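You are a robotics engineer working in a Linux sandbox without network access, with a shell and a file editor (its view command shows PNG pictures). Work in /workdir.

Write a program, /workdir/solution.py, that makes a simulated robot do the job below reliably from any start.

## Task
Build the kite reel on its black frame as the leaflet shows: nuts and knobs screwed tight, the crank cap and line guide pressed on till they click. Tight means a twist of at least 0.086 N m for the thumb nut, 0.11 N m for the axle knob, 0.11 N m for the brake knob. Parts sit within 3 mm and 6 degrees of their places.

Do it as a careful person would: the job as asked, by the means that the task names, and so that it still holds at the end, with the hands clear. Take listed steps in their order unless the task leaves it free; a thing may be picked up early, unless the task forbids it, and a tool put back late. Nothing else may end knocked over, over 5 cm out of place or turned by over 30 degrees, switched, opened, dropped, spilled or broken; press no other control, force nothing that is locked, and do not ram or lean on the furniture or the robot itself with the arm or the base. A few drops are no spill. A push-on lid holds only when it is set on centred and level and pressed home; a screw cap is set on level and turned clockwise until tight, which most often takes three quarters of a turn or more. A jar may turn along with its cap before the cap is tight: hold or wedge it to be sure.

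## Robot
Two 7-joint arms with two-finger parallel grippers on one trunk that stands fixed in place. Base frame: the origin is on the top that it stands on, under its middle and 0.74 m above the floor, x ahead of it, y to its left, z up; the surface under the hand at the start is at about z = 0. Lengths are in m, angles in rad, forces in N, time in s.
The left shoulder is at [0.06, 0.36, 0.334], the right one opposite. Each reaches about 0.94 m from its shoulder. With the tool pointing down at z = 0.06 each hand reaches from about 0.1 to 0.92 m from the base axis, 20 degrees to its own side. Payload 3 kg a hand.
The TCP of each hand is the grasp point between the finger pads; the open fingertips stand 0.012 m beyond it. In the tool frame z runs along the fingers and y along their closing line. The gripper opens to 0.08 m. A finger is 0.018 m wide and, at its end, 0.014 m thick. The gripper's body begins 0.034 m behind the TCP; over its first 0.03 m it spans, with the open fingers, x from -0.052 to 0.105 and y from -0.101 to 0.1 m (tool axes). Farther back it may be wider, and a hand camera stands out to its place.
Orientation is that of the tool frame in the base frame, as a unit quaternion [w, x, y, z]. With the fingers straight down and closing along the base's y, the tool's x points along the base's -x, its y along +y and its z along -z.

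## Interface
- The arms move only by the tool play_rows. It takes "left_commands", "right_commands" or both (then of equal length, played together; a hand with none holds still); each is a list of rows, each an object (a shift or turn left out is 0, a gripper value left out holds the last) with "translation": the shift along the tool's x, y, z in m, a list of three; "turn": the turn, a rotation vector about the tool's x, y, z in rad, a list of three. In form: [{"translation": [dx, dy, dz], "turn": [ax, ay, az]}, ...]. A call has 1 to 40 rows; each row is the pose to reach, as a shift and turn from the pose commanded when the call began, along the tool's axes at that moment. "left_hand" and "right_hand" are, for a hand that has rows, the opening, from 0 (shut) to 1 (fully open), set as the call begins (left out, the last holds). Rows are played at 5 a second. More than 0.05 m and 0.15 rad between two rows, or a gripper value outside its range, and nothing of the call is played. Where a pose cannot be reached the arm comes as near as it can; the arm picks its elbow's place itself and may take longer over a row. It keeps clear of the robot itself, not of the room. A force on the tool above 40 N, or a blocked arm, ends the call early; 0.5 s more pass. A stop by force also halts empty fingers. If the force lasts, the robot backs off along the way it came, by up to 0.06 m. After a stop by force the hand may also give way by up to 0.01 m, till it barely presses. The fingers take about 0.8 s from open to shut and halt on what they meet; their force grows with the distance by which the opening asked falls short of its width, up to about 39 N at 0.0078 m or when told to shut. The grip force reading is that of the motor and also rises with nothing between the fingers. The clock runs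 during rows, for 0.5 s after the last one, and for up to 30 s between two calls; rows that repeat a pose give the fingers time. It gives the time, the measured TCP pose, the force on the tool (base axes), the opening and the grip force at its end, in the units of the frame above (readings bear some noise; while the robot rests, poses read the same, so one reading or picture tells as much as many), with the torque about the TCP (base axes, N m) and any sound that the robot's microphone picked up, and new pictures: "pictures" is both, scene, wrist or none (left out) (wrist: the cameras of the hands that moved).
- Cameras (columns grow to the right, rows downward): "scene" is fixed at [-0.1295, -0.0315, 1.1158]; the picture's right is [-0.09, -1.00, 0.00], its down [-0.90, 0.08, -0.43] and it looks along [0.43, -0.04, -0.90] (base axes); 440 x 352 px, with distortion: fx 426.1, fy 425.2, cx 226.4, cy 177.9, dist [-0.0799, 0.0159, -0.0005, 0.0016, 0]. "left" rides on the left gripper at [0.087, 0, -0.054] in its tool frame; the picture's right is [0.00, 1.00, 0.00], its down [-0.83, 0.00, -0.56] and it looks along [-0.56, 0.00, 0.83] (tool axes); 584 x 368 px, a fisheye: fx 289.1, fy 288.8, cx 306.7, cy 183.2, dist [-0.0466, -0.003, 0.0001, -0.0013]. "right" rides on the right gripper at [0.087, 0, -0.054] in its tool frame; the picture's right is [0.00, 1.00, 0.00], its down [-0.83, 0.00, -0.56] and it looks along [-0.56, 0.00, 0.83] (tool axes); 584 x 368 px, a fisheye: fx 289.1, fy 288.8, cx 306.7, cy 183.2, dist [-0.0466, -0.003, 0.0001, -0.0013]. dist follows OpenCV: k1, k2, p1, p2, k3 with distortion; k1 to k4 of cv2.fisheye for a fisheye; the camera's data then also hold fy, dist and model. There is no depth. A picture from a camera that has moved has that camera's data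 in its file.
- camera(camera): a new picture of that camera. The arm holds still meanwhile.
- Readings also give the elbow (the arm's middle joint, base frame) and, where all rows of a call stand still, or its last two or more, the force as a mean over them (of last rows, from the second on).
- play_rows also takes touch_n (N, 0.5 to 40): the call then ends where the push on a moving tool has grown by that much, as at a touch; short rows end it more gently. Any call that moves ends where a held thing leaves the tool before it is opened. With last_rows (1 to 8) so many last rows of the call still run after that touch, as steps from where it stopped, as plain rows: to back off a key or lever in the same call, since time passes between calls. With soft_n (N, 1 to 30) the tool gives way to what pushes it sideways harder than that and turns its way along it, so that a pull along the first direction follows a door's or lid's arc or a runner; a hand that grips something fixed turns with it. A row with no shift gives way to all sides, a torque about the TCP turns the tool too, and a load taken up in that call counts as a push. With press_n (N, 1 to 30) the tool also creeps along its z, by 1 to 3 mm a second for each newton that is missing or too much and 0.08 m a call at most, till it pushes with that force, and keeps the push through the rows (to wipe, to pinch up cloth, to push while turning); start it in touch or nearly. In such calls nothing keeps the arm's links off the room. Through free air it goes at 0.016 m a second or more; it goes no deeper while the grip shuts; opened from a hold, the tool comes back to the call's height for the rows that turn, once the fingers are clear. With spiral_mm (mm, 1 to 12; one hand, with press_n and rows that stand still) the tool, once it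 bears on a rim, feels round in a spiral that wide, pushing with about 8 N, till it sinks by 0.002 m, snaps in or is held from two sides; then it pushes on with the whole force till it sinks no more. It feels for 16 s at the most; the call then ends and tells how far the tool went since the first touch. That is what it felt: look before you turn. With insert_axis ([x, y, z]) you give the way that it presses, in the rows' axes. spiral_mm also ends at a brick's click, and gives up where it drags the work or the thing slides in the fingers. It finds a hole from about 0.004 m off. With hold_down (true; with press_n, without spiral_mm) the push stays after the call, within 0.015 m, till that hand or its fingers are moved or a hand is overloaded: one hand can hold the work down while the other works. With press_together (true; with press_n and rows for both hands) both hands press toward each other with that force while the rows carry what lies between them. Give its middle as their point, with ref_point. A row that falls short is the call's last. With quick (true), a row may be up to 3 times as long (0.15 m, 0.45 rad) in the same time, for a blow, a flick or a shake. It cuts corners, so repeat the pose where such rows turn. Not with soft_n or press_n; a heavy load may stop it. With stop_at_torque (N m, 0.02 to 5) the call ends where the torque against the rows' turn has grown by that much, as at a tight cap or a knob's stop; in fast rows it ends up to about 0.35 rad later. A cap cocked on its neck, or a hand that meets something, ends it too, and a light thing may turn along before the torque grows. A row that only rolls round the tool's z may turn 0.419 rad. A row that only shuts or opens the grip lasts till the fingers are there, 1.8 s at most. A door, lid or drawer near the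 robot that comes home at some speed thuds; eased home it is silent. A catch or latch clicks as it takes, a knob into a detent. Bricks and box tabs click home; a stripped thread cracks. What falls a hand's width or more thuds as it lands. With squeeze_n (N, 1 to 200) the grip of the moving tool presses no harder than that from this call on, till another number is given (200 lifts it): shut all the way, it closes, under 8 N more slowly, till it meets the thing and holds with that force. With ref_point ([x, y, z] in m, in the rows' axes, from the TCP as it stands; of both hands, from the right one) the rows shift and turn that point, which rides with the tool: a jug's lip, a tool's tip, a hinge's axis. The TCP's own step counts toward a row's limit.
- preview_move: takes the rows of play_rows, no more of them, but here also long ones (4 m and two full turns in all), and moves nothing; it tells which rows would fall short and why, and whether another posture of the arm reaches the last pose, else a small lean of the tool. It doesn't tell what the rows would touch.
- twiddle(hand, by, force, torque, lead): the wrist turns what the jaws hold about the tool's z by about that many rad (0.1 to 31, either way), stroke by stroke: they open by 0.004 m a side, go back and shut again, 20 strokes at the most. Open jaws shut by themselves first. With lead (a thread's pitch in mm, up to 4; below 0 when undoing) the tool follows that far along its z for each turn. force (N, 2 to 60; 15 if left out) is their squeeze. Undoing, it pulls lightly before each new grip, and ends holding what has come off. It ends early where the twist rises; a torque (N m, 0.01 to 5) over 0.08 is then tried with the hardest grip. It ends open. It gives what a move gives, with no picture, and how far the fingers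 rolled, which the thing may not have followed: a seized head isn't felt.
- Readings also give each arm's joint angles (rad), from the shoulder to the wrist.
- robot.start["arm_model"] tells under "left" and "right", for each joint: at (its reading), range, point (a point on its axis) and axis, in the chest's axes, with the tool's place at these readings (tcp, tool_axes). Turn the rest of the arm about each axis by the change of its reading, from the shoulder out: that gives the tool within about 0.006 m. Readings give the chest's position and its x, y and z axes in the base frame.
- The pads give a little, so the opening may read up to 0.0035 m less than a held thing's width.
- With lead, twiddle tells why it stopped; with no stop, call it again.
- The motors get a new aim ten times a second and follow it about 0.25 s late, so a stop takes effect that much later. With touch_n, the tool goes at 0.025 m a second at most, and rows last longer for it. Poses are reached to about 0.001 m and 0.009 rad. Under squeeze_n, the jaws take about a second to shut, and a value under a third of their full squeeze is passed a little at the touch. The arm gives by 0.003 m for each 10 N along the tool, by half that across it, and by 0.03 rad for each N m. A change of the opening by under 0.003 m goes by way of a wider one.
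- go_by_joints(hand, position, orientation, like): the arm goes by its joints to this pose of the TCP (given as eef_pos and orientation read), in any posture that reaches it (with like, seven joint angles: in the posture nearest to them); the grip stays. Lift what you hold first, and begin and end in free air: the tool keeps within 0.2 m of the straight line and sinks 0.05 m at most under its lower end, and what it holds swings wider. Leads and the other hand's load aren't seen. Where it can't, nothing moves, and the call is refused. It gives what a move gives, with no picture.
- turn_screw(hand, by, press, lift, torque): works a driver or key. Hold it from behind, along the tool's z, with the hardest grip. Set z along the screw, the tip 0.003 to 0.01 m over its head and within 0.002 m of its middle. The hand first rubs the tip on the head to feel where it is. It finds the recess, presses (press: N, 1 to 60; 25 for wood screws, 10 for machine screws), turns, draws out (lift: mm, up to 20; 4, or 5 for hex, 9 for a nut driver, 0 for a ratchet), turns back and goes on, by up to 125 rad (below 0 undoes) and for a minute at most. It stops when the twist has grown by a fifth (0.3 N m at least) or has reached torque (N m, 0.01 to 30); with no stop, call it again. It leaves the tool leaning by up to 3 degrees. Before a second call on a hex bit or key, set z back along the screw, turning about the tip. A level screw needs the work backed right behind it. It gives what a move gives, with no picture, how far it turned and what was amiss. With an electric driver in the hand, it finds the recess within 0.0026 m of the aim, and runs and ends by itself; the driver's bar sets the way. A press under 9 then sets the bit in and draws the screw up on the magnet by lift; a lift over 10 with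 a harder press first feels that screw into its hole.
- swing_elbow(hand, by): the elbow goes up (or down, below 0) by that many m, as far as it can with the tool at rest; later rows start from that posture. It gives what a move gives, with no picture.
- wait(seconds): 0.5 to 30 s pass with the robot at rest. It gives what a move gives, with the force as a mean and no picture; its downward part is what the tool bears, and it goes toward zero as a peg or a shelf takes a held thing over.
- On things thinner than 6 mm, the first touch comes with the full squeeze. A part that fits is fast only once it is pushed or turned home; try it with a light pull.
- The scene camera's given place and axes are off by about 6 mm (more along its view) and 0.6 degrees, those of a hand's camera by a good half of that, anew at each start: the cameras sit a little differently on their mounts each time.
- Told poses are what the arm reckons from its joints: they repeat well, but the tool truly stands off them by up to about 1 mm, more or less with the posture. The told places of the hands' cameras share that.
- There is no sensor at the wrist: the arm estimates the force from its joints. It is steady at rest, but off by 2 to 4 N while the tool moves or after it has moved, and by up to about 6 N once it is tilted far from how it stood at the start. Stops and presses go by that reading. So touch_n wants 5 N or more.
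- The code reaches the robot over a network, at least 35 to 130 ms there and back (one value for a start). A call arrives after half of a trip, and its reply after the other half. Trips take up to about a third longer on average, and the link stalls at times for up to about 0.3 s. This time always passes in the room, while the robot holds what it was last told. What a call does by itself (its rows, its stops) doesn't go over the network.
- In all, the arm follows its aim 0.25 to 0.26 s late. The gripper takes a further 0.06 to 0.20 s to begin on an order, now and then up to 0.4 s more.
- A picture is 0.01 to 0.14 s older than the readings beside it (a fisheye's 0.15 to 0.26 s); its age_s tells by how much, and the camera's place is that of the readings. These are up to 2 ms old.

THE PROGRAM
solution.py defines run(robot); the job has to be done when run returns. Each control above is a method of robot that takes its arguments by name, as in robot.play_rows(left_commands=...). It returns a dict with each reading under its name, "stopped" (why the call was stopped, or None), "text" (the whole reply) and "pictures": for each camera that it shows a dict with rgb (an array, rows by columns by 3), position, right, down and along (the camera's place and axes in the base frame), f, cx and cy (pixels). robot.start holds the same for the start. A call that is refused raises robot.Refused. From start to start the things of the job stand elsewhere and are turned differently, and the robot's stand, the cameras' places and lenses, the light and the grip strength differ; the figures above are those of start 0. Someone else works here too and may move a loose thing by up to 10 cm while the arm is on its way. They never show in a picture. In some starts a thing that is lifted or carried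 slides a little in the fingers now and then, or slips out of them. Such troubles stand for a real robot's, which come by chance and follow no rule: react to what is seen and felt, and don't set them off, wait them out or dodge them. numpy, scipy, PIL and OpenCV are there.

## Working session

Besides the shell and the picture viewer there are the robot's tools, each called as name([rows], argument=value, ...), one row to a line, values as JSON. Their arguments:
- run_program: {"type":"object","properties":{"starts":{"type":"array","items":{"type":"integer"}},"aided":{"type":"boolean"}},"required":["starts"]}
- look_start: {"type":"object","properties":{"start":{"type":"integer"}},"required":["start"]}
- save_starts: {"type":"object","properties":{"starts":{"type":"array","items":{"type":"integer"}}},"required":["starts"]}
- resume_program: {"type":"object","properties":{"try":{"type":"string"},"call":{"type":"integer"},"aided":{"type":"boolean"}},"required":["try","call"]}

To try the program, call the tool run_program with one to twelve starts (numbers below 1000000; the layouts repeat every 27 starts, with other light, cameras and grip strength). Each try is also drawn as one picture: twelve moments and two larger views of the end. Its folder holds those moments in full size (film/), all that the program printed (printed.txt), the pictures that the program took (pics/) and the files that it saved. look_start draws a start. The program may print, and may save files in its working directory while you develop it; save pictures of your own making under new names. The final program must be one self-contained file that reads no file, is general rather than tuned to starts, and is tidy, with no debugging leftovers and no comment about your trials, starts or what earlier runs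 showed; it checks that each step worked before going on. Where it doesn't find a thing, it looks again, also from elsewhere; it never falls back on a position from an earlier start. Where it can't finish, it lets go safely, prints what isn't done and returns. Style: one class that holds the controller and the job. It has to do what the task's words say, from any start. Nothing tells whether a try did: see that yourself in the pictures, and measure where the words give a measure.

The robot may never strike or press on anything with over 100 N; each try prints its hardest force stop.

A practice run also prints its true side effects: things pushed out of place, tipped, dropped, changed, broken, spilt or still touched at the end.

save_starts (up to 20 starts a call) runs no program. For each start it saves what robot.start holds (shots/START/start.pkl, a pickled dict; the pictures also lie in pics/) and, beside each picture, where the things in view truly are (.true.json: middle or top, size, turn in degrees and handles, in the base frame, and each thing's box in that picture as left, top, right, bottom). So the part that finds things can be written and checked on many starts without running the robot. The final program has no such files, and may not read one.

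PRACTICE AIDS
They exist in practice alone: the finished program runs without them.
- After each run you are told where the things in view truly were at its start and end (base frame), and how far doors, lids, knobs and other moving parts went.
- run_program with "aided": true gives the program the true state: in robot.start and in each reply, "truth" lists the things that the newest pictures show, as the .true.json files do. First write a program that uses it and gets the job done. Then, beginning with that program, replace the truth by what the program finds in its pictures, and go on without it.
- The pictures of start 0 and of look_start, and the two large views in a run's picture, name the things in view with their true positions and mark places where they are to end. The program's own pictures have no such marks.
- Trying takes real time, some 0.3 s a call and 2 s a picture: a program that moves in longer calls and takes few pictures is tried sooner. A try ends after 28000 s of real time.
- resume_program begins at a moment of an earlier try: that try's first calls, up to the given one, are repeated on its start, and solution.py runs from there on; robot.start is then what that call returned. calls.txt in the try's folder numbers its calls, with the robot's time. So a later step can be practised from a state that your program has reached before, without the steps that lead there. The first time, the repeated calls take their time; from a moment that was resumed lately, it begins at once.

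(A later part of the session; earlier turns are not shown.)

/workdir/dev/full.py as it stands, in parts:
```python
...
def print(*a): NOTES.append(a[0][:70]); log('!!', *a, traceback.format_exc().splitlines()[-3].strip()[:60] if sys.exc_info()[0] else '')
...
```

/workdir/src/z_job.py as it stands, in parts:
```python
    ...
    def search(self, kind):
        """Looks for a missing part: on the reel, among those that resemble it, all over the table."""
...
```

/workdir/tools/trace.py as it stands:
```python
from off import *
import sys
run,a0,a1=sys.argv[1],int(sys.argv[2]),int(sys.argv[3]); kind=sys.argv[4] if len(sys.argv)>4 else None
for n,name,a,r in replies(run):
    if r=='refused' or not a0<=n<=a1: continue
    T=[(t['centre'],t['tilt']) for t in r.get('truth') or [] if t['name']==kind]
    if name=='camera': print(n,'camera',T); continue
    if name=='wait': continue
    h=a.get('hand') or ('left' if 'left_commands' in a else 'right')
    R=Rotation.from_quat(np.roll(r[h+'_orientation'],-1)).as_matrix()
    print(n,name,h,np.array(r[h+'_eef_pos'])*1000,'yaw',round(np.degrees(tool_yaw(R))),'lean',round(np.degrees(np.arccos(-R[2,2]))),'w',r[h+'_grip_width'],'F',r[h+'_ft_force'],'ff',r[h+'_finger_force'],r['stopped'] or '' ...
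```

```bash
cd /workdir; sed -n '/== step 8/,$p' runs/040_start136/log.txt | grep -v "    fit \|saved" | cut -c1-230 | head -24; echo; sed -n '/== step 9/,$p' runs/040_start156/log.txt | grep "twists\|!!\|fitted\|pick\|#.*stopped" | cut -c1-330 | head -36
```

```text
== step 8 thumb nut #1126 t1586 r1632
  reel left [335.71 -59.25] 95.5 [([0.335, -0.059, 0.052], -264.0), ([0.335, -0.059, 0.083], -265.0)] #1131 t1592 r1637
 pick thumb nut [  79.29 -233.78    0.      0.  ] left yaw -99 lean 0.5 open 0.033 #1131 t1592 r1640
   #1146 play_rows {'touch_n': 10} [  80.5 -233.2   21.8] F [-2.1, 3.6, -1.6] T [-0.3, -0.05, 0.12] w 0.033 
  held [  80.01 -235.62    0.      0.  ] ([0.08, -0.235, 0.009], 35.0) offset [ 8.2  -0.   20.01] seen 0.0 w 0.0176 #1149 t1620 r1656
 put aside #1149 t1620 r1656
   #1154 go_by_joints {'hand': 'left'} [299.7 650.  340.5] F [-0.7, 2.5, -1.5] T [-0.2, 0.2, 0.16] w 0.0 heard: thud
!! Trying again: the thumb nut slipped out of the fingers. File "solution.py", line 509, in after_move
== step 8 thumb nut #1157 t1639 r1674
 search thumb nut #1157 t1639 r1674
  reel left [335.55 -59.22] 95.7 [([0.335, -0.059, 0.052], -264.0), ([0.335, -0.059, 0.083], -265.0)] #1162 t1646 r1679
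  reel right [335.58 -58.14] 95.5 [([0.335, -0.059, 0.052], -264.0), ([0.335, -0.059, 0.083], -265.0)] #1270 t1826 r1795
  reel right [335.52 -58.43] 95.3 [([0.335, -0.059, 0.052], -264.0), ([0.335, -0.059, 0.083], -265.0)] #1372 t2003 r1939
  reel right [335.51 -57.97] 95.5 [([0.335, -0.059, 0.052], -264.0), ([0.335, -0.059, 0.083], -265.0)] #1478 t2187 r2081
!! Giving up: a thumb nut is nowhere to be found. Not done: thumb nut, axle knob, crank grip, crank cap, brake knob, line guide. File "solution.py", line 1816, in search

 pick axle knob [179.29   0.22   0.     0.  ] right yaw 45 lean 0.0 open 0.044 #1505 t2143 r2040
   #1531 play_rows {'touch_n': 6} [334.5  40.7 107.7] F [-0.5, -1.5, 0.0] T [0.02, 0.12, 0.03] w 0.0291 stopped in row 5 (right hand): TOUCH
  fitted axle knob [333.71  39.67  83.77] ([0.335, 0.04, 0.094], [0.084, 0.104], 106.0, 0) #1547 t2204 r2113
  twists [0.01, 0.02, -0.04, -0.02, 0.03, 0.01, -0.01, 0.0, -0.03, -0.02, 0.05, 0.0, 0.03, 0.05, 0.02, -0.03, -0.02, -0.01, 0.06, 0.02, -0.02, -0.03, -0.03, -0.02, 0.05, -0.01, -0.04, -0.07, 0.06, 0.01, 0.04, 0.03, 0.03, 0.07, 0.02, 0.05, 0.03, 0.08, -0.08, 0.08, -0.03] #1681 t2442 r2399
!! Trying again: the axle knob does not get tight. File "solution.py", line 1624, in screw_tight
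  fitted axle knob [333.69  38.18  79.07] ([0.335, 0.039, 0.088], [0.078, 0.098], 113.0, 0) #1693 t2453 r2406
  twists [0.04, -0.03, 0.11, 0.1, -0.03, 0.0, -0.05, -0.02, 0.12, -0.02, -0.01, 0.06, -0.01, -0.04, 0.12, -0.06, 0.01, 0.14, 0.03, -0.02, 0.07, -0.04, 0.0, 0.16, -0.12, 0.08, 0.02, 0.05, 0.02, 0.02] #1794 t2603 r2613
!! Trying again: the axle knob does not get tight. File "solution.py", line 1624, in screw_tight
  fitted axle knob [333.87  38.33  79.28] ([0.335, 0.04, 0.088], [0.078, 0.098], 113.0, 0) #1806 t2613 r2621
  twists [0.01, 0.03, 0.1, 0.02, 0.02, -0.01, -0.04, -0.03, -0.01, -0.09, 0.05, -0.01, 0.06, 0.0, -0.05, 0.07, 0.01, 0.0, 0.02, -0.02, 0.06, -0.01, 0.15, -0.12, -0.09, 0.03, -0.02, -0.08, -0.04, -0.04] #1907 t2762 r2812
!! Trying again: the axle knob does not get tight. File "solution.py", line 1624, in screw_tight
  fitted axle knob [334.04  38.1   79.09] ([0.335, 0.04, 0.088], [0.078, 0.098], 113.0, 0) #1919 t2772 r2820
  twists [0.18, 0.0, 0.02, -0.01, 0.06, 0.17, 0.06, -0.1, -0.01, 0.04, 0.01, -0.01, -0.01, -0.07, 0.06, -0.01, 0.01, 0.04, -0.05, 0.02, 0.0, 0.03, -0.06, -0.01, 0.0, -0.02, 0.01, -0.01, -0.06, -0.03] #2014 t2918 r3001
!! Trying again: the axle knob does not get tight. File "solution.py", line 1624, in screw_tight
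  fitted axle knob [334.14  39.19  77.96] ([0.335, 0.039, 0.088], [0.078, 0.098], 113.0, 0) #2026 t2928 r3009
   #2084 play_rows {'squeeze_n': 30.0, 'right_hand': 0.0} [334.4  38.9  97.1] F [1.5, -1.8, 0.0] T [0.04, 0.37, 0.11] w 0.0286 stopped in row 7 (right hand): the force on the tool passed its limit at 40 N (the readings are from after the stop); the commanded pose is now the measured one
  twists [0.01, 0.02, 0.03, -0.02, 0.01, -0.02, 0.06, 0.01, -0.01, 0.0, -0.14, 0.02, -0.03, 0.11, 0.0] #2084 t3010 r3120
!! Trying again: the right hand was stopped while turning. File "solution.py", line 1582, in roll
  fitted axle knob [333.91  38.62  78.11] ([0.335, 0.039, 0.088], [0.078, 0.098], 113.0, 0) #2095 t3020 r3128
  twists [-0.03, 0.0, 0.03, -0.02, 0.08, 0.13, 0.03, -0.11, -0.03, 0.04, 0.06, 0.05, -0.02, -0.02, -0.03, 0.05, 0.11, 0.03, -0.04, -0.02, -0.08, -0.02, -0.02, 0.02, -0.01, 0.04, 0.04, -0.02, 0.11, 0.03] #2193 t3169 r3333
!! Trying again: the axle knob does not get tight. File "solution.py", line 1624, in screw_tight
  fitted axle knob [333.93  38.82  79.12] ([0.335, 0.04, 0.088], [0.078, 0.098], 113.0, 0) #2205 t3179 r3341
  twists [-0.01, 0.08, 0.0, 0.14, 0.07, 0.02, -0.01, 0.12, -0.04, 0.06, 0.09, 0.06, -0.13, 0.13, 0.04, 0.1, -0.02, 0.14, 0.05, 0.0, 0.04, 0.03, 0.04, 0.09, 0.06, 0.06, 0.04, -0.06, 0.02, -0.02] #2306 t3328 r3521
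!! Trying again: the axle knob does not get tight. File "solution.py", line 1624, in screw_tight
  fitted axle knob [333.88  38.39  79.08] ([0.335, 0.04, 0.088], [0.078, 0.098], 113.0, 0) #2318 t3339 r3527
  twists [0.0, -0.04, -0.02, 0.01, 0.04, 0.13, 0.03, -0.04, -0.01, -0.02, -0.03, -0.03, -0.09, 0.02, -0.02, 0.06, -0.04, 0.03, 0.11, 0.01, 0.02, 0.03, 0.08, -0.05, 0.02, 0.08, -0.03, 0.07, -0.01, 0.01] #2419 t3486 r3704
!! Trying again: the axle knob does not get tight. File "solution.py", line 1624, in screw_tight
  fitted axle knob [333.87  38.87  78.41] ([0.335, 0.04, 0.088], [0.078, 0.098], 113.0, 0) #2431 t3497 r3711
  twists [-0.02, -0.04, -0.02, -0.02, 0.04, 0.08, -0.03, 0.01, -0.06, 0.05, -0.05, -0.02, 0.04, -0.01, -0.06, 0.0, -0.02, -0.02, -0.05, -0.01, 0.08, 0.04, 0.02, 0.04, 0.09, 0.03, 0.02, 0.09, -0.09, -0.01] #2532 t3645 r3893
!! Trying again: the axle knob does not get tight. File "solution.py", line 1624, in screw_tight
  fitted axle knob [333.94  38.88  78.27] ([0.335, 0.04, 0.088], [0.078, 0.098], 113.0, 0) #2544 t3655 r3900
  twists [0.1, 0.02, 0.13, 0.06, 0.03, -0.08, -0.01, -0.05, -0.02, 0.06, 0.05, 0.0, -0.05, -0.02, -0.06, -0.07, 0.01, -0.06, 0.03, -0.01, -0.01, 0.01, -0.04, -0.04, 0.07, 0.01, -0.05, -0.01, -0.01, -0.02] #2645 t3804 r4082
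!! Trying again: the axle knob does not get tight. File "solution.py", line 1624, in screw_tight
!! Giving up: dev limit. Not done: axle knob, crank grip, crank cap, brake knob, line guide. if self.n_setbacks > MAX_SETBACKS: self.n_setbacks = -9; rai
```

```bash
cd /workdir/tools; export OMP_NUM_THREADS=1; python3 trace.py 040_start136 1147 1156 | cut -c1-150; python3 trace.py 040_start146 505 535 | cut -c1-130 | grep -v "camera\|wait"; cd ..; for s in 87 99 90 155 156 145; do grep -A0 "fitted axle knob\|fitted brake" runs/040_start$s/log.txt | sed -E 's/.*fitted (\w+) knob.*\], ([-0-9.]+), [0-9]+\).*/\1 \2/' | tr '\n' ' '; echo; grep twists runs/040_start$s/log.txt | python3 -c "
import sys,re,numpy as np
for l in sys.stdin:
    t=eval(re.search(r'\[.*\]',l)[0]); print(len(t),round(np.mean(t[-5:]),2),end=' | ')
print()"; done; grep "!!" runs/040_start{87,99,90,155,145,156}/log.txt | cut -c10-90 | uniq -c
```

```text
1147 play_rows left [  80.5 -233.2   21.8] yaw -99 lean 29 w 0.0176 F [-1.8, 3.4, -1.7] ff 34.2  []
1148 play_rows left [  80.5 -232.8   41.4] yaw -99 lean 29 w 0.0176 F [-1.0, 1.3, -2.1] ff 34.1  []
1149 play_rows left [  80.2 -232.8  171. ] yaw -99 lean 29 w 0.0176 F [-1.9, 2.1, -5.6] ff 33.7  []
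1150 go_by_joints left [452.8  68.2 187.9] yaw -52 lean 14 w 0.0174 F [-2.8, 2.5, -1.9] ff 34.4  []
1151 go_by_joints left [419.9 450.1 200.2] yaw -3 lean 0 w 0.0174 F [0.2, -0.4, -4.4] ff 34.2  []
1152 go_by_joints left [270.1 772.8 407.9] yaw 46 lean 0 w 0.0174 F [0.2, 3.8, -3.0] ff 33.4  []
1153 go_by_joints right [ 153.3 -916.5  331.7] yaw -63 lean 8 w 0.0119 F [0.0, -0.8, 0.0] ff 0.0  []
1154 go_by_joints left [299.7 650.  340.5] yaw -52 lean 0 w 0.0 F [-0.7, 2.5, -1.5] ff 25.0  []
1155 play_rows left [299.7 650.1 340.4] yaw -51 lean 0 w 0.0079 F [-2.3, 2.4, -1.9] ff 0.0  []
505 go_by_joints right [ 269.9 -773.2  407.7] yaw -46 lean 0 w 0.0797 F [0.9, 0.1, -0.1] ff 0.0  []
506 go_by_joints left [530.6 405.7 282. ] yaw 23 lean 1 w 0.08 F [-1.1, 0.9, 1.0] ff 0.2  []
507 go_by_joints left [332.8  10.4 170.4] yaw 0 lean 0 w 0.08 F [-1.0, 0.2, 0.6] ff 0.0  []
508 play_rows left [333.1  10.8 130.1] yaw 0 lean 0 w 0.08 F [-1.0, -0.1, 1.4] ff 0.1  []
509 play_rows left [332.9  10.8 130.3] yaw 0 lean 0 w 0.08 F [-0.9, -0.2, 1.2] ff 0.0  []
512 play_rows left [333.   11.1 169.7] yaw 0 lean 0 w 0.08 F [-0.9, -0.6, 1.1] ff 0.0  []
513 go_by_joints left [333.5  11.  169.6] yaw 120 lean 0 w 0.08 F [-1.8, -0.4, 2.3] ff 0.1  []
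514 play_rows left [332.9  10.8 130.2] yaw 120 lean 0 w 0.08 F [-1.2, -0.9, 1.8] ff 0.0  []
515 play_rows left [332.8  10.9 130.3] yaw 120 lean 0 w 0.08 F [-1.0, -1.0, 1.5] ff 0.2  []
518 play_rows left [332.8  10.9 169.9] yaw 120 lean 0 w 0.08 F [-1.5, -1.4, 1.7] ff 0.0  []
519 go_by_joints left [333.1  11.2 169.6] yaw -120 lean 0 w 0.08 F [-1.1, -0.9, 0.8] ff 0.0  []
520 play_rows left [333.5  10.8 130. ] yaw -120 lean 0 w 0.08 F [0.2, -1.3, 1.8] ff 0.1  []
521 play_rows left [333.4  10.9 130.2] yaw -120 lean 0 w 0.08 F [0.0, -1.5, 1.8] ff 0.0  []
524 play_rows left [332.9  10.5 170.2] yaw -120 lean 0 w 0.08 F [-0.9, -1.1, 0.7] ff 0.0  []
525 go_by_joints left [531.  405.6 282.2] yaw -37 lean 1 w 0.08 F [-2.1, 0.1, 0.4] ff 0.0  []
526 go_by_joints left [271.5 772.9 407.1] yaw 46 lean 0 w 0.08 F [-0.7, -1.1, 2.2] ff 0.0  []
527 go_by_joints right [ 287.5 -699.3  312.8] yaw 31 lean 7 w 0.0797 F [0.2, -0.6, 2.6] ff 0.0  []
528 go_by_joints right [ 335.7 -514.6  170.2] yaw 120 lean 0 w 0.0797 F [0.4, -0.7, -0.2] ff 0.1  []
529 play_rows right [ 335.9 -515.5  110. ] yaw 120 lean 0 w 0.0797 F [0.5, -0.5, 0.3] ff 0.1  []
530 play_rows right [ 335.7 -515.4  109.9] yaw 120 lean 0 w 0.0797 F [0.3, -0.1, 0.0] ff 0.0  []
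533 play_rows right [ 334.8 -515.2  169.9] yaw 120 lean 0 w 0.0797 F [0.5, -1.1, -0.8] ff 0.1  []
534 go_by_joints right [ 289.5 -698.1  309.6] yaw 31 lean 7 w 0.0797 F [-0.8, -0.3, 0.7] ff 0.0  []
535 go_by_joints right [ 269.9 -773.5  407.3] yaw -46 lean 0 w 0.0797 F [1.1, 0.8, 0.1] ff 0.1  []
axle 134.0 -- axle 134.0 -- brake -154.0 -- brake -154.0 
32 0.09 | 31 0.14 | 32 0.07 | 21 0.16 | 16 0.18 | 
axle -58.0 -- axle -58.0 -- brake -82.0 -- brake -82.0 
39 0.11 | 31 0.13 | 31 0.13 | 16 0.22 | 16 0.19 | 
axle -135.0 -- axle -135.0 -- brake 127.0 -- brake 126.0 
31 0.13 | 31 0.1 | 32 0.06 | 16 0.12 | 17 0.15 | 
axle -75.0 -- axle -75.0 -- brake 21.0 -- brake 6.0 
38 0.12 | 35 0.14 | 31 0.13 | 19 0.13 | 16 0.22 | 
axle 106.0 -- axle 113.0 -- axle 113.0 -- axle 113.0 -- axle 113.0 -- axle 113.0 -- axle 113.0 -- axle 113.0 -- axle 113.0 -- axle 113.0 
31 0.18 | 36 0.11 | 31 0.13 | 41 0.02 | 30 0.04 | 30 -0.03 | 30 -0.02 | 15 -0.01 | 30 0.04 | 30 0.01 | 30 0.02 | 30 0.01 | 30 -0.02 | 
axle -135.0 -- axle -135.0 -- brake -4.0 -- brake -5.0 
31 0.19 | 31 0.14 | 34 0.12 | 35 0.16 | 21 0.13 | 
      1 start87/log.txt:!! Trying again: the bearing slid in the fingers. File "solution.
      1 start87/log.txt:!! Trying again: the bearing slipped out of the fingers. File "so
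      1 start87/log.txt:!! Trying again: the fingers did not get down round the crank fla
      2 start87/log.txt:!! Trying again: the crank flange slid in the fingers. File "solu
      1 start87/log.txt:!! Trying again: the left arm finds no way to its goal. File "sol
      1 start87/log.txt:!! Trying again: the thumb nut slipped out of the fingers. File "
      1 start87/log.txt:!! The reel is built. 
      1 start99/log.txt:!! Trying again: the spacer is no longer where it was. File "solu
      1 start99/log.txt:!! The reel is built. 
      1 start90/log.txt:!! Trying again: the crank flange needs another grip. File "solut
      1 start90/log.txt:!! The reel is built. 
      1 start155/log.txt:!! Trying again: the spacer is no longer where it was. File "sol
      1 start155/log.txt:!! Trying again: the brake knob is no longer where it was. File 
      1 start155/log.txt:!! The reel is built. 
      1 start145/log.txt:!! Trying again: the spacer is no longer where it was. File "sol
      1 start145/log.txt:!! Trying again: the thumb nut does not go on the stud 3. File "
      1 start145/log.txt:!! The reel is built. 
      1 start156/log.txt:!! Trying again: the bearing slipped out of the fingers. File "s
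      1 start156/log.txt:!! Trying again: the crank flange slipped out of the fingers. Fi
      1 start156/log.txt:!! Trying again: the bearing slipped out of the fingers. File "s
      1 start156/log.txt:!! Trying again: the thumb nut slipped out of the fingers. File 
      4 start156/log.txt:!! Trying again: the axle knob does not get tight. File "solutio
      1 start156/log.txt:!! Trying again: the right hand was stopped while turning. File 
      5 start156/log.txt:!! Trying again: the axle knob does not get tight. File "solutio
      1 start156/log.txt:!! Giving up: dev limit. Not done: axle knob, crank grip, crank 
```

```bash
cd /workdir && wc -l src/* && cat src/z_job.py && cat src/c_job.py
```

```text
    19 src/a_head.py
    33 src/b_shapes.py
    77 src/c_job.py
    42 src/c_robot.py
   190 src/d_geom.py
    98 src/e_kin.py
    21 src/k_class.py
   218 src/m_motion.py
   158 src/v_vision.py
   236 src/w_find.py
   171 src/x_plan.py
   427 src/x_skills.py
   294 src/z_job.py
  1984 total

    # ---------------------------------------------------------------- the job

    def survey(self):
        """Views of the whole table, taken by each hand on its own side, each time from new places."""
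        views, shift = [], (0.0, 0.06, -0.06, 0.03, -0.03)[self.surveys % 5]
        self.surveys += 1
        for hand, (x, y, yaw) in product(SIDE, SURVEY):
            position = np.array([x - shift, (y + shift) * SIDE[hand], SURVEY_HEIGHT])
            if self.travel(hand, position, tool_axes(yaw + 10 * shift)):
                views.append(self.look(hand))
        return views

    def frame_views(self, hand):
        """Views of the frame from several heights and from all sides."""
        views, side = [], SIDE[hand]
        for x, z, quarters, lean in FRAME_VIEWS:
            axes = tool_axes(side * quarters * np.pi / 2, lean)
            places = [self.frame[:3] + [x + aside, -side * aside, z] for aside in (0.0, 0.025, 0.05)]
            if any(self.travel(hand, place, axes, limit=most) for most in (2.0, np.inf) for place in places):
                views.append(self.look(hand))
        return views

    def frame_in(self, view):
        """The frame's pose as this one view shows it, and the worth of the fit."""
        solids = np.vstack([SHAPES[kind] for kind in FRAME_KINDS if kind != "bar"])
        cover, spread, fits = [SHAPES["bar"]], [0.01, 0.01, 0.004, 0.03, 0.01, 0.01], []
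        for height in (-0.005, 0.0, 0.005):
            poses = pose_grid(self.frame + [0, 0, height, 0, 0, 0], 0.014, 0.001)
            pose = self.best_pose(view, solids, poses, cover)[0]
            for _ in range(2):
                pose, worth = self.fit([view], solids, pose, spread, cover, 4.0)
            fits.append((pose, worth))
        return max(fits, key=lambda found: found[1])

    def calibrate(self, hand, views):
        """Finds the mount of the camera for which all its views show the frame at one and the same pose."""
        for _ in range(3):
            fits = [(view, *self.frame_in(view)) for view in views]
            least = max([0.35] + [0.75 * worth for _, _, worth in fits])
            slopes, values = [np.c_[np.zeros((6, 3)), np.diag(1 / MOUNT_SPREAD)]], [np.zeros(6)]
            for view, pose, _ in (found for found in fits if found[2] > least):
                swing = np.cross(view.axes.T, pose[:3] - view.place).T
                turn = (rot(2, -pose[3]) @ view.axes)[[2, 0, 1]]
                effect = np.block([[view.axes, swing], [np.zeros((3, 3)), turn]])
                slopes.append(np.c_[np.eye(6)[:, [0, 1, 3]], -effect] / ARM_SPREAD[:, None])
                values.append((pose - effect @ self.mount[hand]) / ARM_SPREAD)
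            if len(slopes) < 3:
                raise RuntimeError(f"the {hand} camera does not see enough of the frame")
            solution = np.linalg.lstsq(np.vstack(slopes), np.concatenate(values), rcond=None)[0]
            self.frame[[0, 1, 3]], self.mount[hand] = np.split(solution, [3])

    def get_ready(self):
        """Finds the frame and the parts, and calibrates both cameras."""
        for hand in SIDE:
            self.rise(hand, SURVEY_HEIGHT)
            self.shift(hand, min(0.0, LEAST_ROOM_AHEAD - 0.14 - self.tcp(hand)[0]) * heading(0.0))
        for hand in sorted(SIDE, key=lambda hand: -SIDE[hand] * self.tcp(hand)[1]):
            self.park(hand)
        views = self.survey()
        self.map_table(views)
        self.frame = self.fixtures[0].pose
        for hand in reversed(SIDE):
            self.calibrate(hand, self.frame_views(hand))
        self.reel_yaw = self.frame[3] + BUILDING_YAW
        for view in views:
            self.update_parts(view)

    def perched(self, view, kind, support, floor):
        """The parts of this kind that the view may show at this height over a flange or the jig."""
        x, y, a, b = SHAPES[support.kind][0, :4]
        ground, clear = self.open_floor(view, floor + 0.003)
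        spots = np.abs(((ground - support.pose[:3]) @ pose_axes(support.pose))[..., :2] - [x, y])
        clear &= (spots < [a + 0.015, b]).all(-1) if b else np.linalg.norm(spots, axis=-1) < a - 0.002
        mask = np.isin(view.colours, (GREY, BROWN) if COLOURS[kind] == GREY else COLOURS[kind]) & clear
        if b and COLOURS[kind] == GREY:
            mask &= view.lightness > -0.4
        for box, blob in blobs_in(mask, 7):
            part = self.compare(view, kind, ground[box], blob, clear[box])
            part.pose[2], part.trust, part.view = part.pose[2] - 0.003, 1.0, view
            if part.worth > 0.4:
                yield part

    def search_reel(self, kind):
        """Looks for a dropped part on the reel's uppermost flange."""
        flange = [part for part in self.fitted() if "flange" in part.kind][-1]
        sides = islice(self.outlooks(flange.pose[:3] + 0.024 * UP), 1, 3)
        for view in chain([self.measure_reel()], sides):
            found = list(self.perched(view, kind, flange, flange.pose[2] + 0.004))
            if found and self.missing(kind):
                self.parts.append(max(found, key=lambda part: part.worth))
            if not self.missing(kind):
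                return

    def search_frame(self, kind, along):
        """Looks for a dropped part on one end of the frame, at the height on which two views agree."""
        spot = self.frame[:3] + along * heading(self.frame[3] + np.pi / 2) + 0.06 * UP
        views = list(islice(self.outlooks(spot), 3))
        levels = [[part for view in views for part in self.perched(view, kind, self.fixtures[0], floor)]
                  for floor in FRAME_FLOORS]
        pairs = [(distance(middle_of(part), middle_of(other)), part) for level in levels
                 for part, other in combinations(level, 2) if part.worth + other.worth > 1.2]
        miss, part = min(pairs, key=lambda pair: pair[0], default=(np.inf, None))
        if miss < 0.005 and self.missing(kind):
            self.parts.append(part)

    def search(self, kind):
        """Looks for a missing part: on the reel, among those that resemble it, all over the table."""
        for attempt in range(4):
            if kind in self.dropped and kind not in LARGE and self.fitted("studded flange"):
                self.search_reel(kind)
            for along in (-0.12, 0.07):
                if self.missing(kind) and kind in self.dropped and kind not in LARGE + BLACK_KINDS:
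                    self.search_frame(kind, along)
            for part in self.loose():
                if (self.missing(kind) and COLOURS[part.kind] == COLOURS[kind] and part.kind != kind
                        and part.kind not in LARGE and (attempt or part.trust < 2)):
                    part.trust = 0.0
                    next(self.outlooks(np.r_[part.pose[:2], floor_of(part)]), None)
            if self.missing(kind) and self.surveys < 16:
                for view in self.survey():
                    self.update_parts(view)
            if not self.missing(kind):
                return
            self.dropped.add(kind)
        raise LookupError(f"a {kind} is nowhere to be found")

    def move_aside(self, part):
        """Moves a part to a free spot; tells whether any grip on it could be reached."""
        plan = self.plan_grip(part, leans=RIGHTING_LEANS * toppled(part.pose) + LEANS, shifts=SHIFTS)
        if plan:
            self.pick(part, plan)
            self.put_aside(plan.hand)
        return bool(plan)

    def bring_out(self, parts):
        """Moves one of these parts to a free spot, or else a neighbour that may be in the way."""
        neighbours = [other for other in self.loose() if any(
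            0 < distance(other.pose, part.pose) < RADIUS[other.kind] + 0.09 for part in parts)]
        if not any(self.move_aside(part) for part in parts + neighbours):
            raise RuntimeError(f"no hand can grip the {parts[0].kind}")

    def tidy_up(self):
        """Finds what was dropped, and stands it upright on the table again."""
        for _ in range(30):
            if not self.dropped:
                return
            kind = min(self.dropped)
            unseen = [part for part in self.loose(kind) if part.trust < np.inf]
            if self.missing(kind):
                self.search(kind)
            elif unseen:
                self.examine(unseen[0])
            elif down := [part for part in self.loose(kind) if fallen(part)]:
                self.bring_out(down)
            else:
                self.dropped.remove(kind)
        raise RuntimeError(f"the {kind} does not stay upright")

    def choose(self, step):
        """A part for the step and its grip; a part that cannot be gripped where it is gets moved."""
        for _ in range(4):
            if not self.loose(step.kind):
                self.search(step.kind)
            self.tidy_up()
            parts = self.loose(step.kind)
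            options = [(plan, part) for part in parts if (plan := self.plan_grip(part, step))]
            if options:
                return min(options, key=lambda option: option[0].cost)
            self.bring_out(parts)
        raise RuntimeError(f"the {step.kind} stays out of reach")

    def set_on(self, step):
        """Fetches the step's part and sets it on its post; the cap and the guide are pressed home."""
        plan, part = self.choose(step)
        hand, axes = plan.hand, plan.placing
        post = self.find_post(hand, step, axes, plan.offset)
        self.pick(part, plan)
        held, self.clicked = self.held[hand], False
        yaws = self.placing_yaws(step, held.offset, held.axes)
        axes = tool_axes(min(yaws, key=lambda yaw: abs(wrap(yaw - tool_yaw(axes)))))
        part, pose = held.part, self.seat(step)
        part.step, part.hand, part.tool_yaw, part.turned = step, hand, tool_yaw(axes) - pose[3], 0.0
        if step.kind in SCREWS:
            pose[2] = step.let_go
        try:
            self.slide_on(hand, step, post, axes)
            if step.kind in PRESSED:
                self.press_home(hand, step, post)
            self.reach(hand, self.tcp(hand) + 0.0003 * UP, axes)
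        except RuntimeError:
            away = distance(self.tcp(hand) + axes @ held.offset, post)
            if self.held[hand] or away > max(0.01, RADIUS[step.kind] / 2):
                raise
            part.pose, part.state = pose, "fitted"
            self.parts.append(part)
        else:
            self.let_go(hand, pose, "fitted")
        part.fast = step.kind in PRESSED and self.clicked
        self.shift(hand, 0.02 * UP, step=0.01)
        return part

    def fit_part(self, step):
        """One try at a step of the leaflet; a part that is on its post already is only made fast."""
        self.tidy_up()
        if POSTS[step.post][1]:
            self.measure_reel()
        part = next((part for part in self.fitted() if part.step is step), None) or self.set_on(step)
        pose = self.inspect(part)
        if step.kind == "bearing":
            self.seat_bearing(part.hand, step, pose)
        elif step.kind in SCREWS:
            part.pose[2] = (part.pose[2] + step.seat) / 2
            self.screw_tight(part, pose)
            part.pose[2] = step.seat
            if self.inspect(part)[2] > step.seat + 0.003:
                raise RuntimeError(f"the {step.kind} is not screwed down")
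        elif not part.fast and (step.kind in PRESSED or pose[2] > step.seat + 0.003):
            part.pose, part.state, part.trust = pose, "loose", np.inf
            self.dropped.add(step.kind)
            raise RuntimeError(f"the {step.kind} is not down on its seat")
        part.fast = True

    def recover(self):
        """After a setback: lifts the hands clear, sets down what they hold, and looks round."""
        for hand in SIDE:
            if self.held[hand]:
                self.dropped.add(self.held[hand].part.kind)
                self.shift(hand, 0.04 * UP, step=0.005)
                self.put_aside(hand)
            elif hand not in self.resting:
                if self.reading[hand + "_finger_force"] > 2:
                    self.set_opening(hand, self.width(hand) + 0.008)
                self.rise(hand, TRAVEL_HEIGHT)
                if self.dropped:
                    self.update_parts(self.look(hand))

    def persist(self, action, *arguments):
        """Tries an action again and again while it meets setbacks."""
        self.setbacks = []
        for attempt in range(15):
            self.goal = None
            try:
                if attempt:
                    self.recover()
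                return action(*arguments)
            except (RuntimeError, ValueError, self.robot.Refused) as setback:
                reason = str(setback)
                self.setbacks += [self.goal] if self.goal else []
                print(f"Trying again: {reason}.")
        raise LookupError(reason)

    def make_room(self):
        """Moves the parts away that the growing reel would put out of a hand's reach."""
        for _ in range(6):
            self.tidy_up()
            for part in self.loose():
                last = max(k for k, step in enumerate(STEPS) if step.kind == part.kind)
                points = self.obstacles(self.fixtures + self.whole_reel()[:last])
                if (distance(part.pose, self.frame) < RADIUS[part.kind] + 0.19 and last > 1
                        and not self.plan_grip(part, points=points) and self.move_aside(part)):
                    break
            else:
                return

    def clear_away(self):
        """Takes both hands, empty, to their rest."""
        self.recover()
        for hand in SIDE:
            self.park(hand)

    def build(self):
        """Does the whole job, or as much of it as can be done."""
        to_do = list(STEPS)
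        try:
            self.persist(self.get_ready)
            self.persist(self.make_room)
            for step in STEPS:
                self.persist(self.fit_part, step)
                to_do.pop(0)
                if step.kind in PRESSED:
                    self.persist(self.turn_reel_home)
            print("The reel is built.")
        except LookupError as reason:
            left = ", ".join(step.kind for step in to_do) or "turning the crank to its place"
            print(f"Giving up: {reason}. Not done: {left}.")
        try:
            self.persist(self.clear_away)
        except LookupError as reason:
            print(f"The hands are not at their rest: {reason}.")


def run(robot):
    ReelBuilder(robot).build()


# Places for the tool, given for the left hand: stops on a detour (x, y), views of the table (x, y, yaw),
# views of the frame (ahead, height, quarter turns, lean) and views of a spot (back, height).
INSPECTION_HEIGHT, TRAVEL_HEIGHT, SURVEY_HEIGHT = 0.135, 0.17, 0.33
STATIONS = ((0.3, 0.65), (0.42, 0.45), (0.38, 0.2), (0.28, 0.05), (0.3, -0.2))
SURVEY = ((0.36, 0.58, 0), (0.33, 0.08, 0), (0.24, 0.14, np.pi), (0.36, 0.1, np.pi), (0.46, 0.36, np.pi),
          (0.33, 0.64, np.pi))
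FRAME_VIEWS = ((0.0, 0.19, 0, 0.0), (0.02, 0.125, 0, 0.0), (0.01, 0.14, 0, -0.4), (0.0, 0.125, -1, 0.0),
               (0.0, 0.125, 1, 0.0), (0.0, 0.15, 2, 0.0))
OUTLOOKS = ((0.0, 0.07), (0.0, 0.11), (0.05, 0.09), (0.0, 0.16), (0.1, 0.11), (0.08, 0.16))
LEAST_ROOM_AHEAD = 0.63

# Colours are (log red/green, log blue/green), counted from the table's wood.
WOOD, GREY, RED, YELLOW, ORANGE, TEAL, BLUE, GREEN, BROWN = range(9)
PALETTE = np.array([(0, 0), (-0.22, 0.38), (0.8, 0.31), (-0.04, -0.8), (0.44, -0.43), (-0.9, 0.3),
                    (-0.75, 0.9), (-0.7, -0.38)], np.float32)
COLOURS = {"spacer": GREY, "studded flange": BLUE, "bearing": GREY, "spool": GREY, "crank flange": RED,
           "thumb nut": YELLOW, "axle knob": GREY, "crank grip": GREY, "crank cap": GREEN,
           "brake knob": ORANGE, "line guide": TEAL}
BLACK_KINDS, RINGS = ("axle knob", "crank grip"), ("spacer", "bearing")
CELL = 0.004
TABLE_GRID = np.stack(np.meshgrid(np.arange(-0.1, 0.9, CELL), np.arange(-1, 1, CELL), 0.0,
                                  indexing="ij"), -1)[:, :, 0]
TABLE_MIDDLE = TABLE_GRID[(np.abs(TABLE_GRID - [0.33, 0, 0]) < [0.17, 0.45, 1]).all(-1)]
FRAME_KINDS = ("jig", "bar", "axle", "brake post", "socket")
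FRAME_FLOORS = (0.006, 0.02, 0.031)
SYMMETRY = {"studded flange": 2 * np.pi / 3, "crank flange": 2 * np.pi, "line guide": np.pi}
RADIUS = {kind: solids[:, 2].max() for kind, solids in SHAPES.items()}
HEIGHT = {kind: solids[:, 5].max() for kind, solids in SHAPES.items()}

# A grip is the part's width there and the fingertips' height over its foot.
GRIPS = {"spacer": (0.022, 0.002), "studded flange": (0.034, 0.013), "bearing": (0.022, 0.003),
         "spool": (0.015, 0.015), "crank flange": (0.034, 0.006), "thumb nut": (0.019, 0.006),
         "axle knob": (0.03, 0.007), "crank grip": (0.02, 0.018), "crank cap": (0.016, 0.003),
         "brake knob": (0.026, 0.007), "line guide": (0.022, 0.013)}
SPOOL_WALL = 0.0502
LARGE = ("studded flange", "spool", "crank flange")
TALL = ("crank grip", "line guide")
BLIND_HOLED = ("thumb nut", "axle knob", "crank cap", "brake knob")
LYING = {"brake knob": [(2.0, 0.0)], "line guide": [(np.pi / 2, 0.0), (0.0, np.pi / 2)]}
YAWS = np.arange(-12, 12) * np.pi / 12
LEANING_YAWS = np.r_[YAWS, np.array([-1, 1, 23, 25]) * np.pi / 24]
LEANS = (0.0, -0.2, 0.2, -0.35, 0.35, 0.42, 0.5, -0.5, 0.6, -0.6, -0.7, -0.8, -0.9, -0.96, -1.0)
RIGHTING_LEANS = (0.42, -0.9)
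# A grip may be off the part's middle: back along the pads, or so far aside that one finger sweeps it in.
SHIFTS = ((0.0, 0), (0.005, 0), (-0.005, 0), (0.0, -1), (0.0, 1))
PRESSED = ("crank cap", "line guide")

# A post is its place beside the axle, whether it turns with the reel, and its shape.
POSTS = {"axle": ((0.0, 0.0), False, SHAPES["axle"]),
         "brake post": ((0.0, -0.0861), False, moved(SHAPES["brake post"], y=0.0861)),
         "socket": ((0.0, 0.0921), False, moved(SHAPES["socket"], y=-0.0921)),
         "studs": ((0.0, 0.0), True,
                   np.vstack([SHAPES["axle"], moved(SHAPES["studded flange"][3:], z=0.03)])),
         "pin": ((CRANK_RADIUS, 0.0), True, np.array([[0, 0, 0.0034, 0, 0.064, 0.106]])),
         **{f"stud {k + 1}": (np.array(stud) / 1000, True, np.array([[0, 0, 0.0025, 0, 0.064, 0.0732]]))
            for k, stud in enumerate(STUDS)}}

# The leaflet's steps: the part, its post, and the height of its foot when it is let go and when home.
STEPS = [SimpleNamespace(kind=kind, post=post, let_go=let_go, seat=seat) for kind, post, let_go, seat in (
    ("spacer", "axle", 0.045, 0.02), ("studded flange", "axle", 0.032, 0.03),
    ("bearing", "axle", 0.049, 0.046), ("spool", "studs", 0.034, 0.034),
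    ("crank flange", "studs", 0.06, 0.06), ("bearing", "axle", 0.073, 0.07),
    ("thumb nut", "stud 1", 0.069, 0.064), ("thumb nut", "stud 2", 0.069, 0.064),
    ("thumb nut", "stud 3", 0.069, 0.064), ("axle knob", "axle", 0.0845, 0.078),
    ("crank grip", "pin", 0.064, 0.064), ("crank cap", "pin", 0.1005, 0.099),
    ("brake knob", "brake post", 0.0725, 0.066), ("line guide", "socket", 0.025, 0.022))]
COUNT = {kind: sum(step.kind == kind for step in STEPS) for kind in COLOURS}

# A screw has a pitch, a twist to reach, the squeeze that can give it, and the angle of one stroke.
SCREWS = {"thumb nut": (0.0008, 0.086, 20.0, 1.5), "axle knob": (0.001, 0.11, 24.0, 3.6),
          "brake knob": (0.001, 0.11, 28.0, 3.6)}
THREAD_TURN = 12 * np.pi

# The reel is built with its crank over the frame's bar, so that pressing the cap on cannot tip it.
BUILDING_YAW, FINAL_YAW = 1.75, np.pi
```

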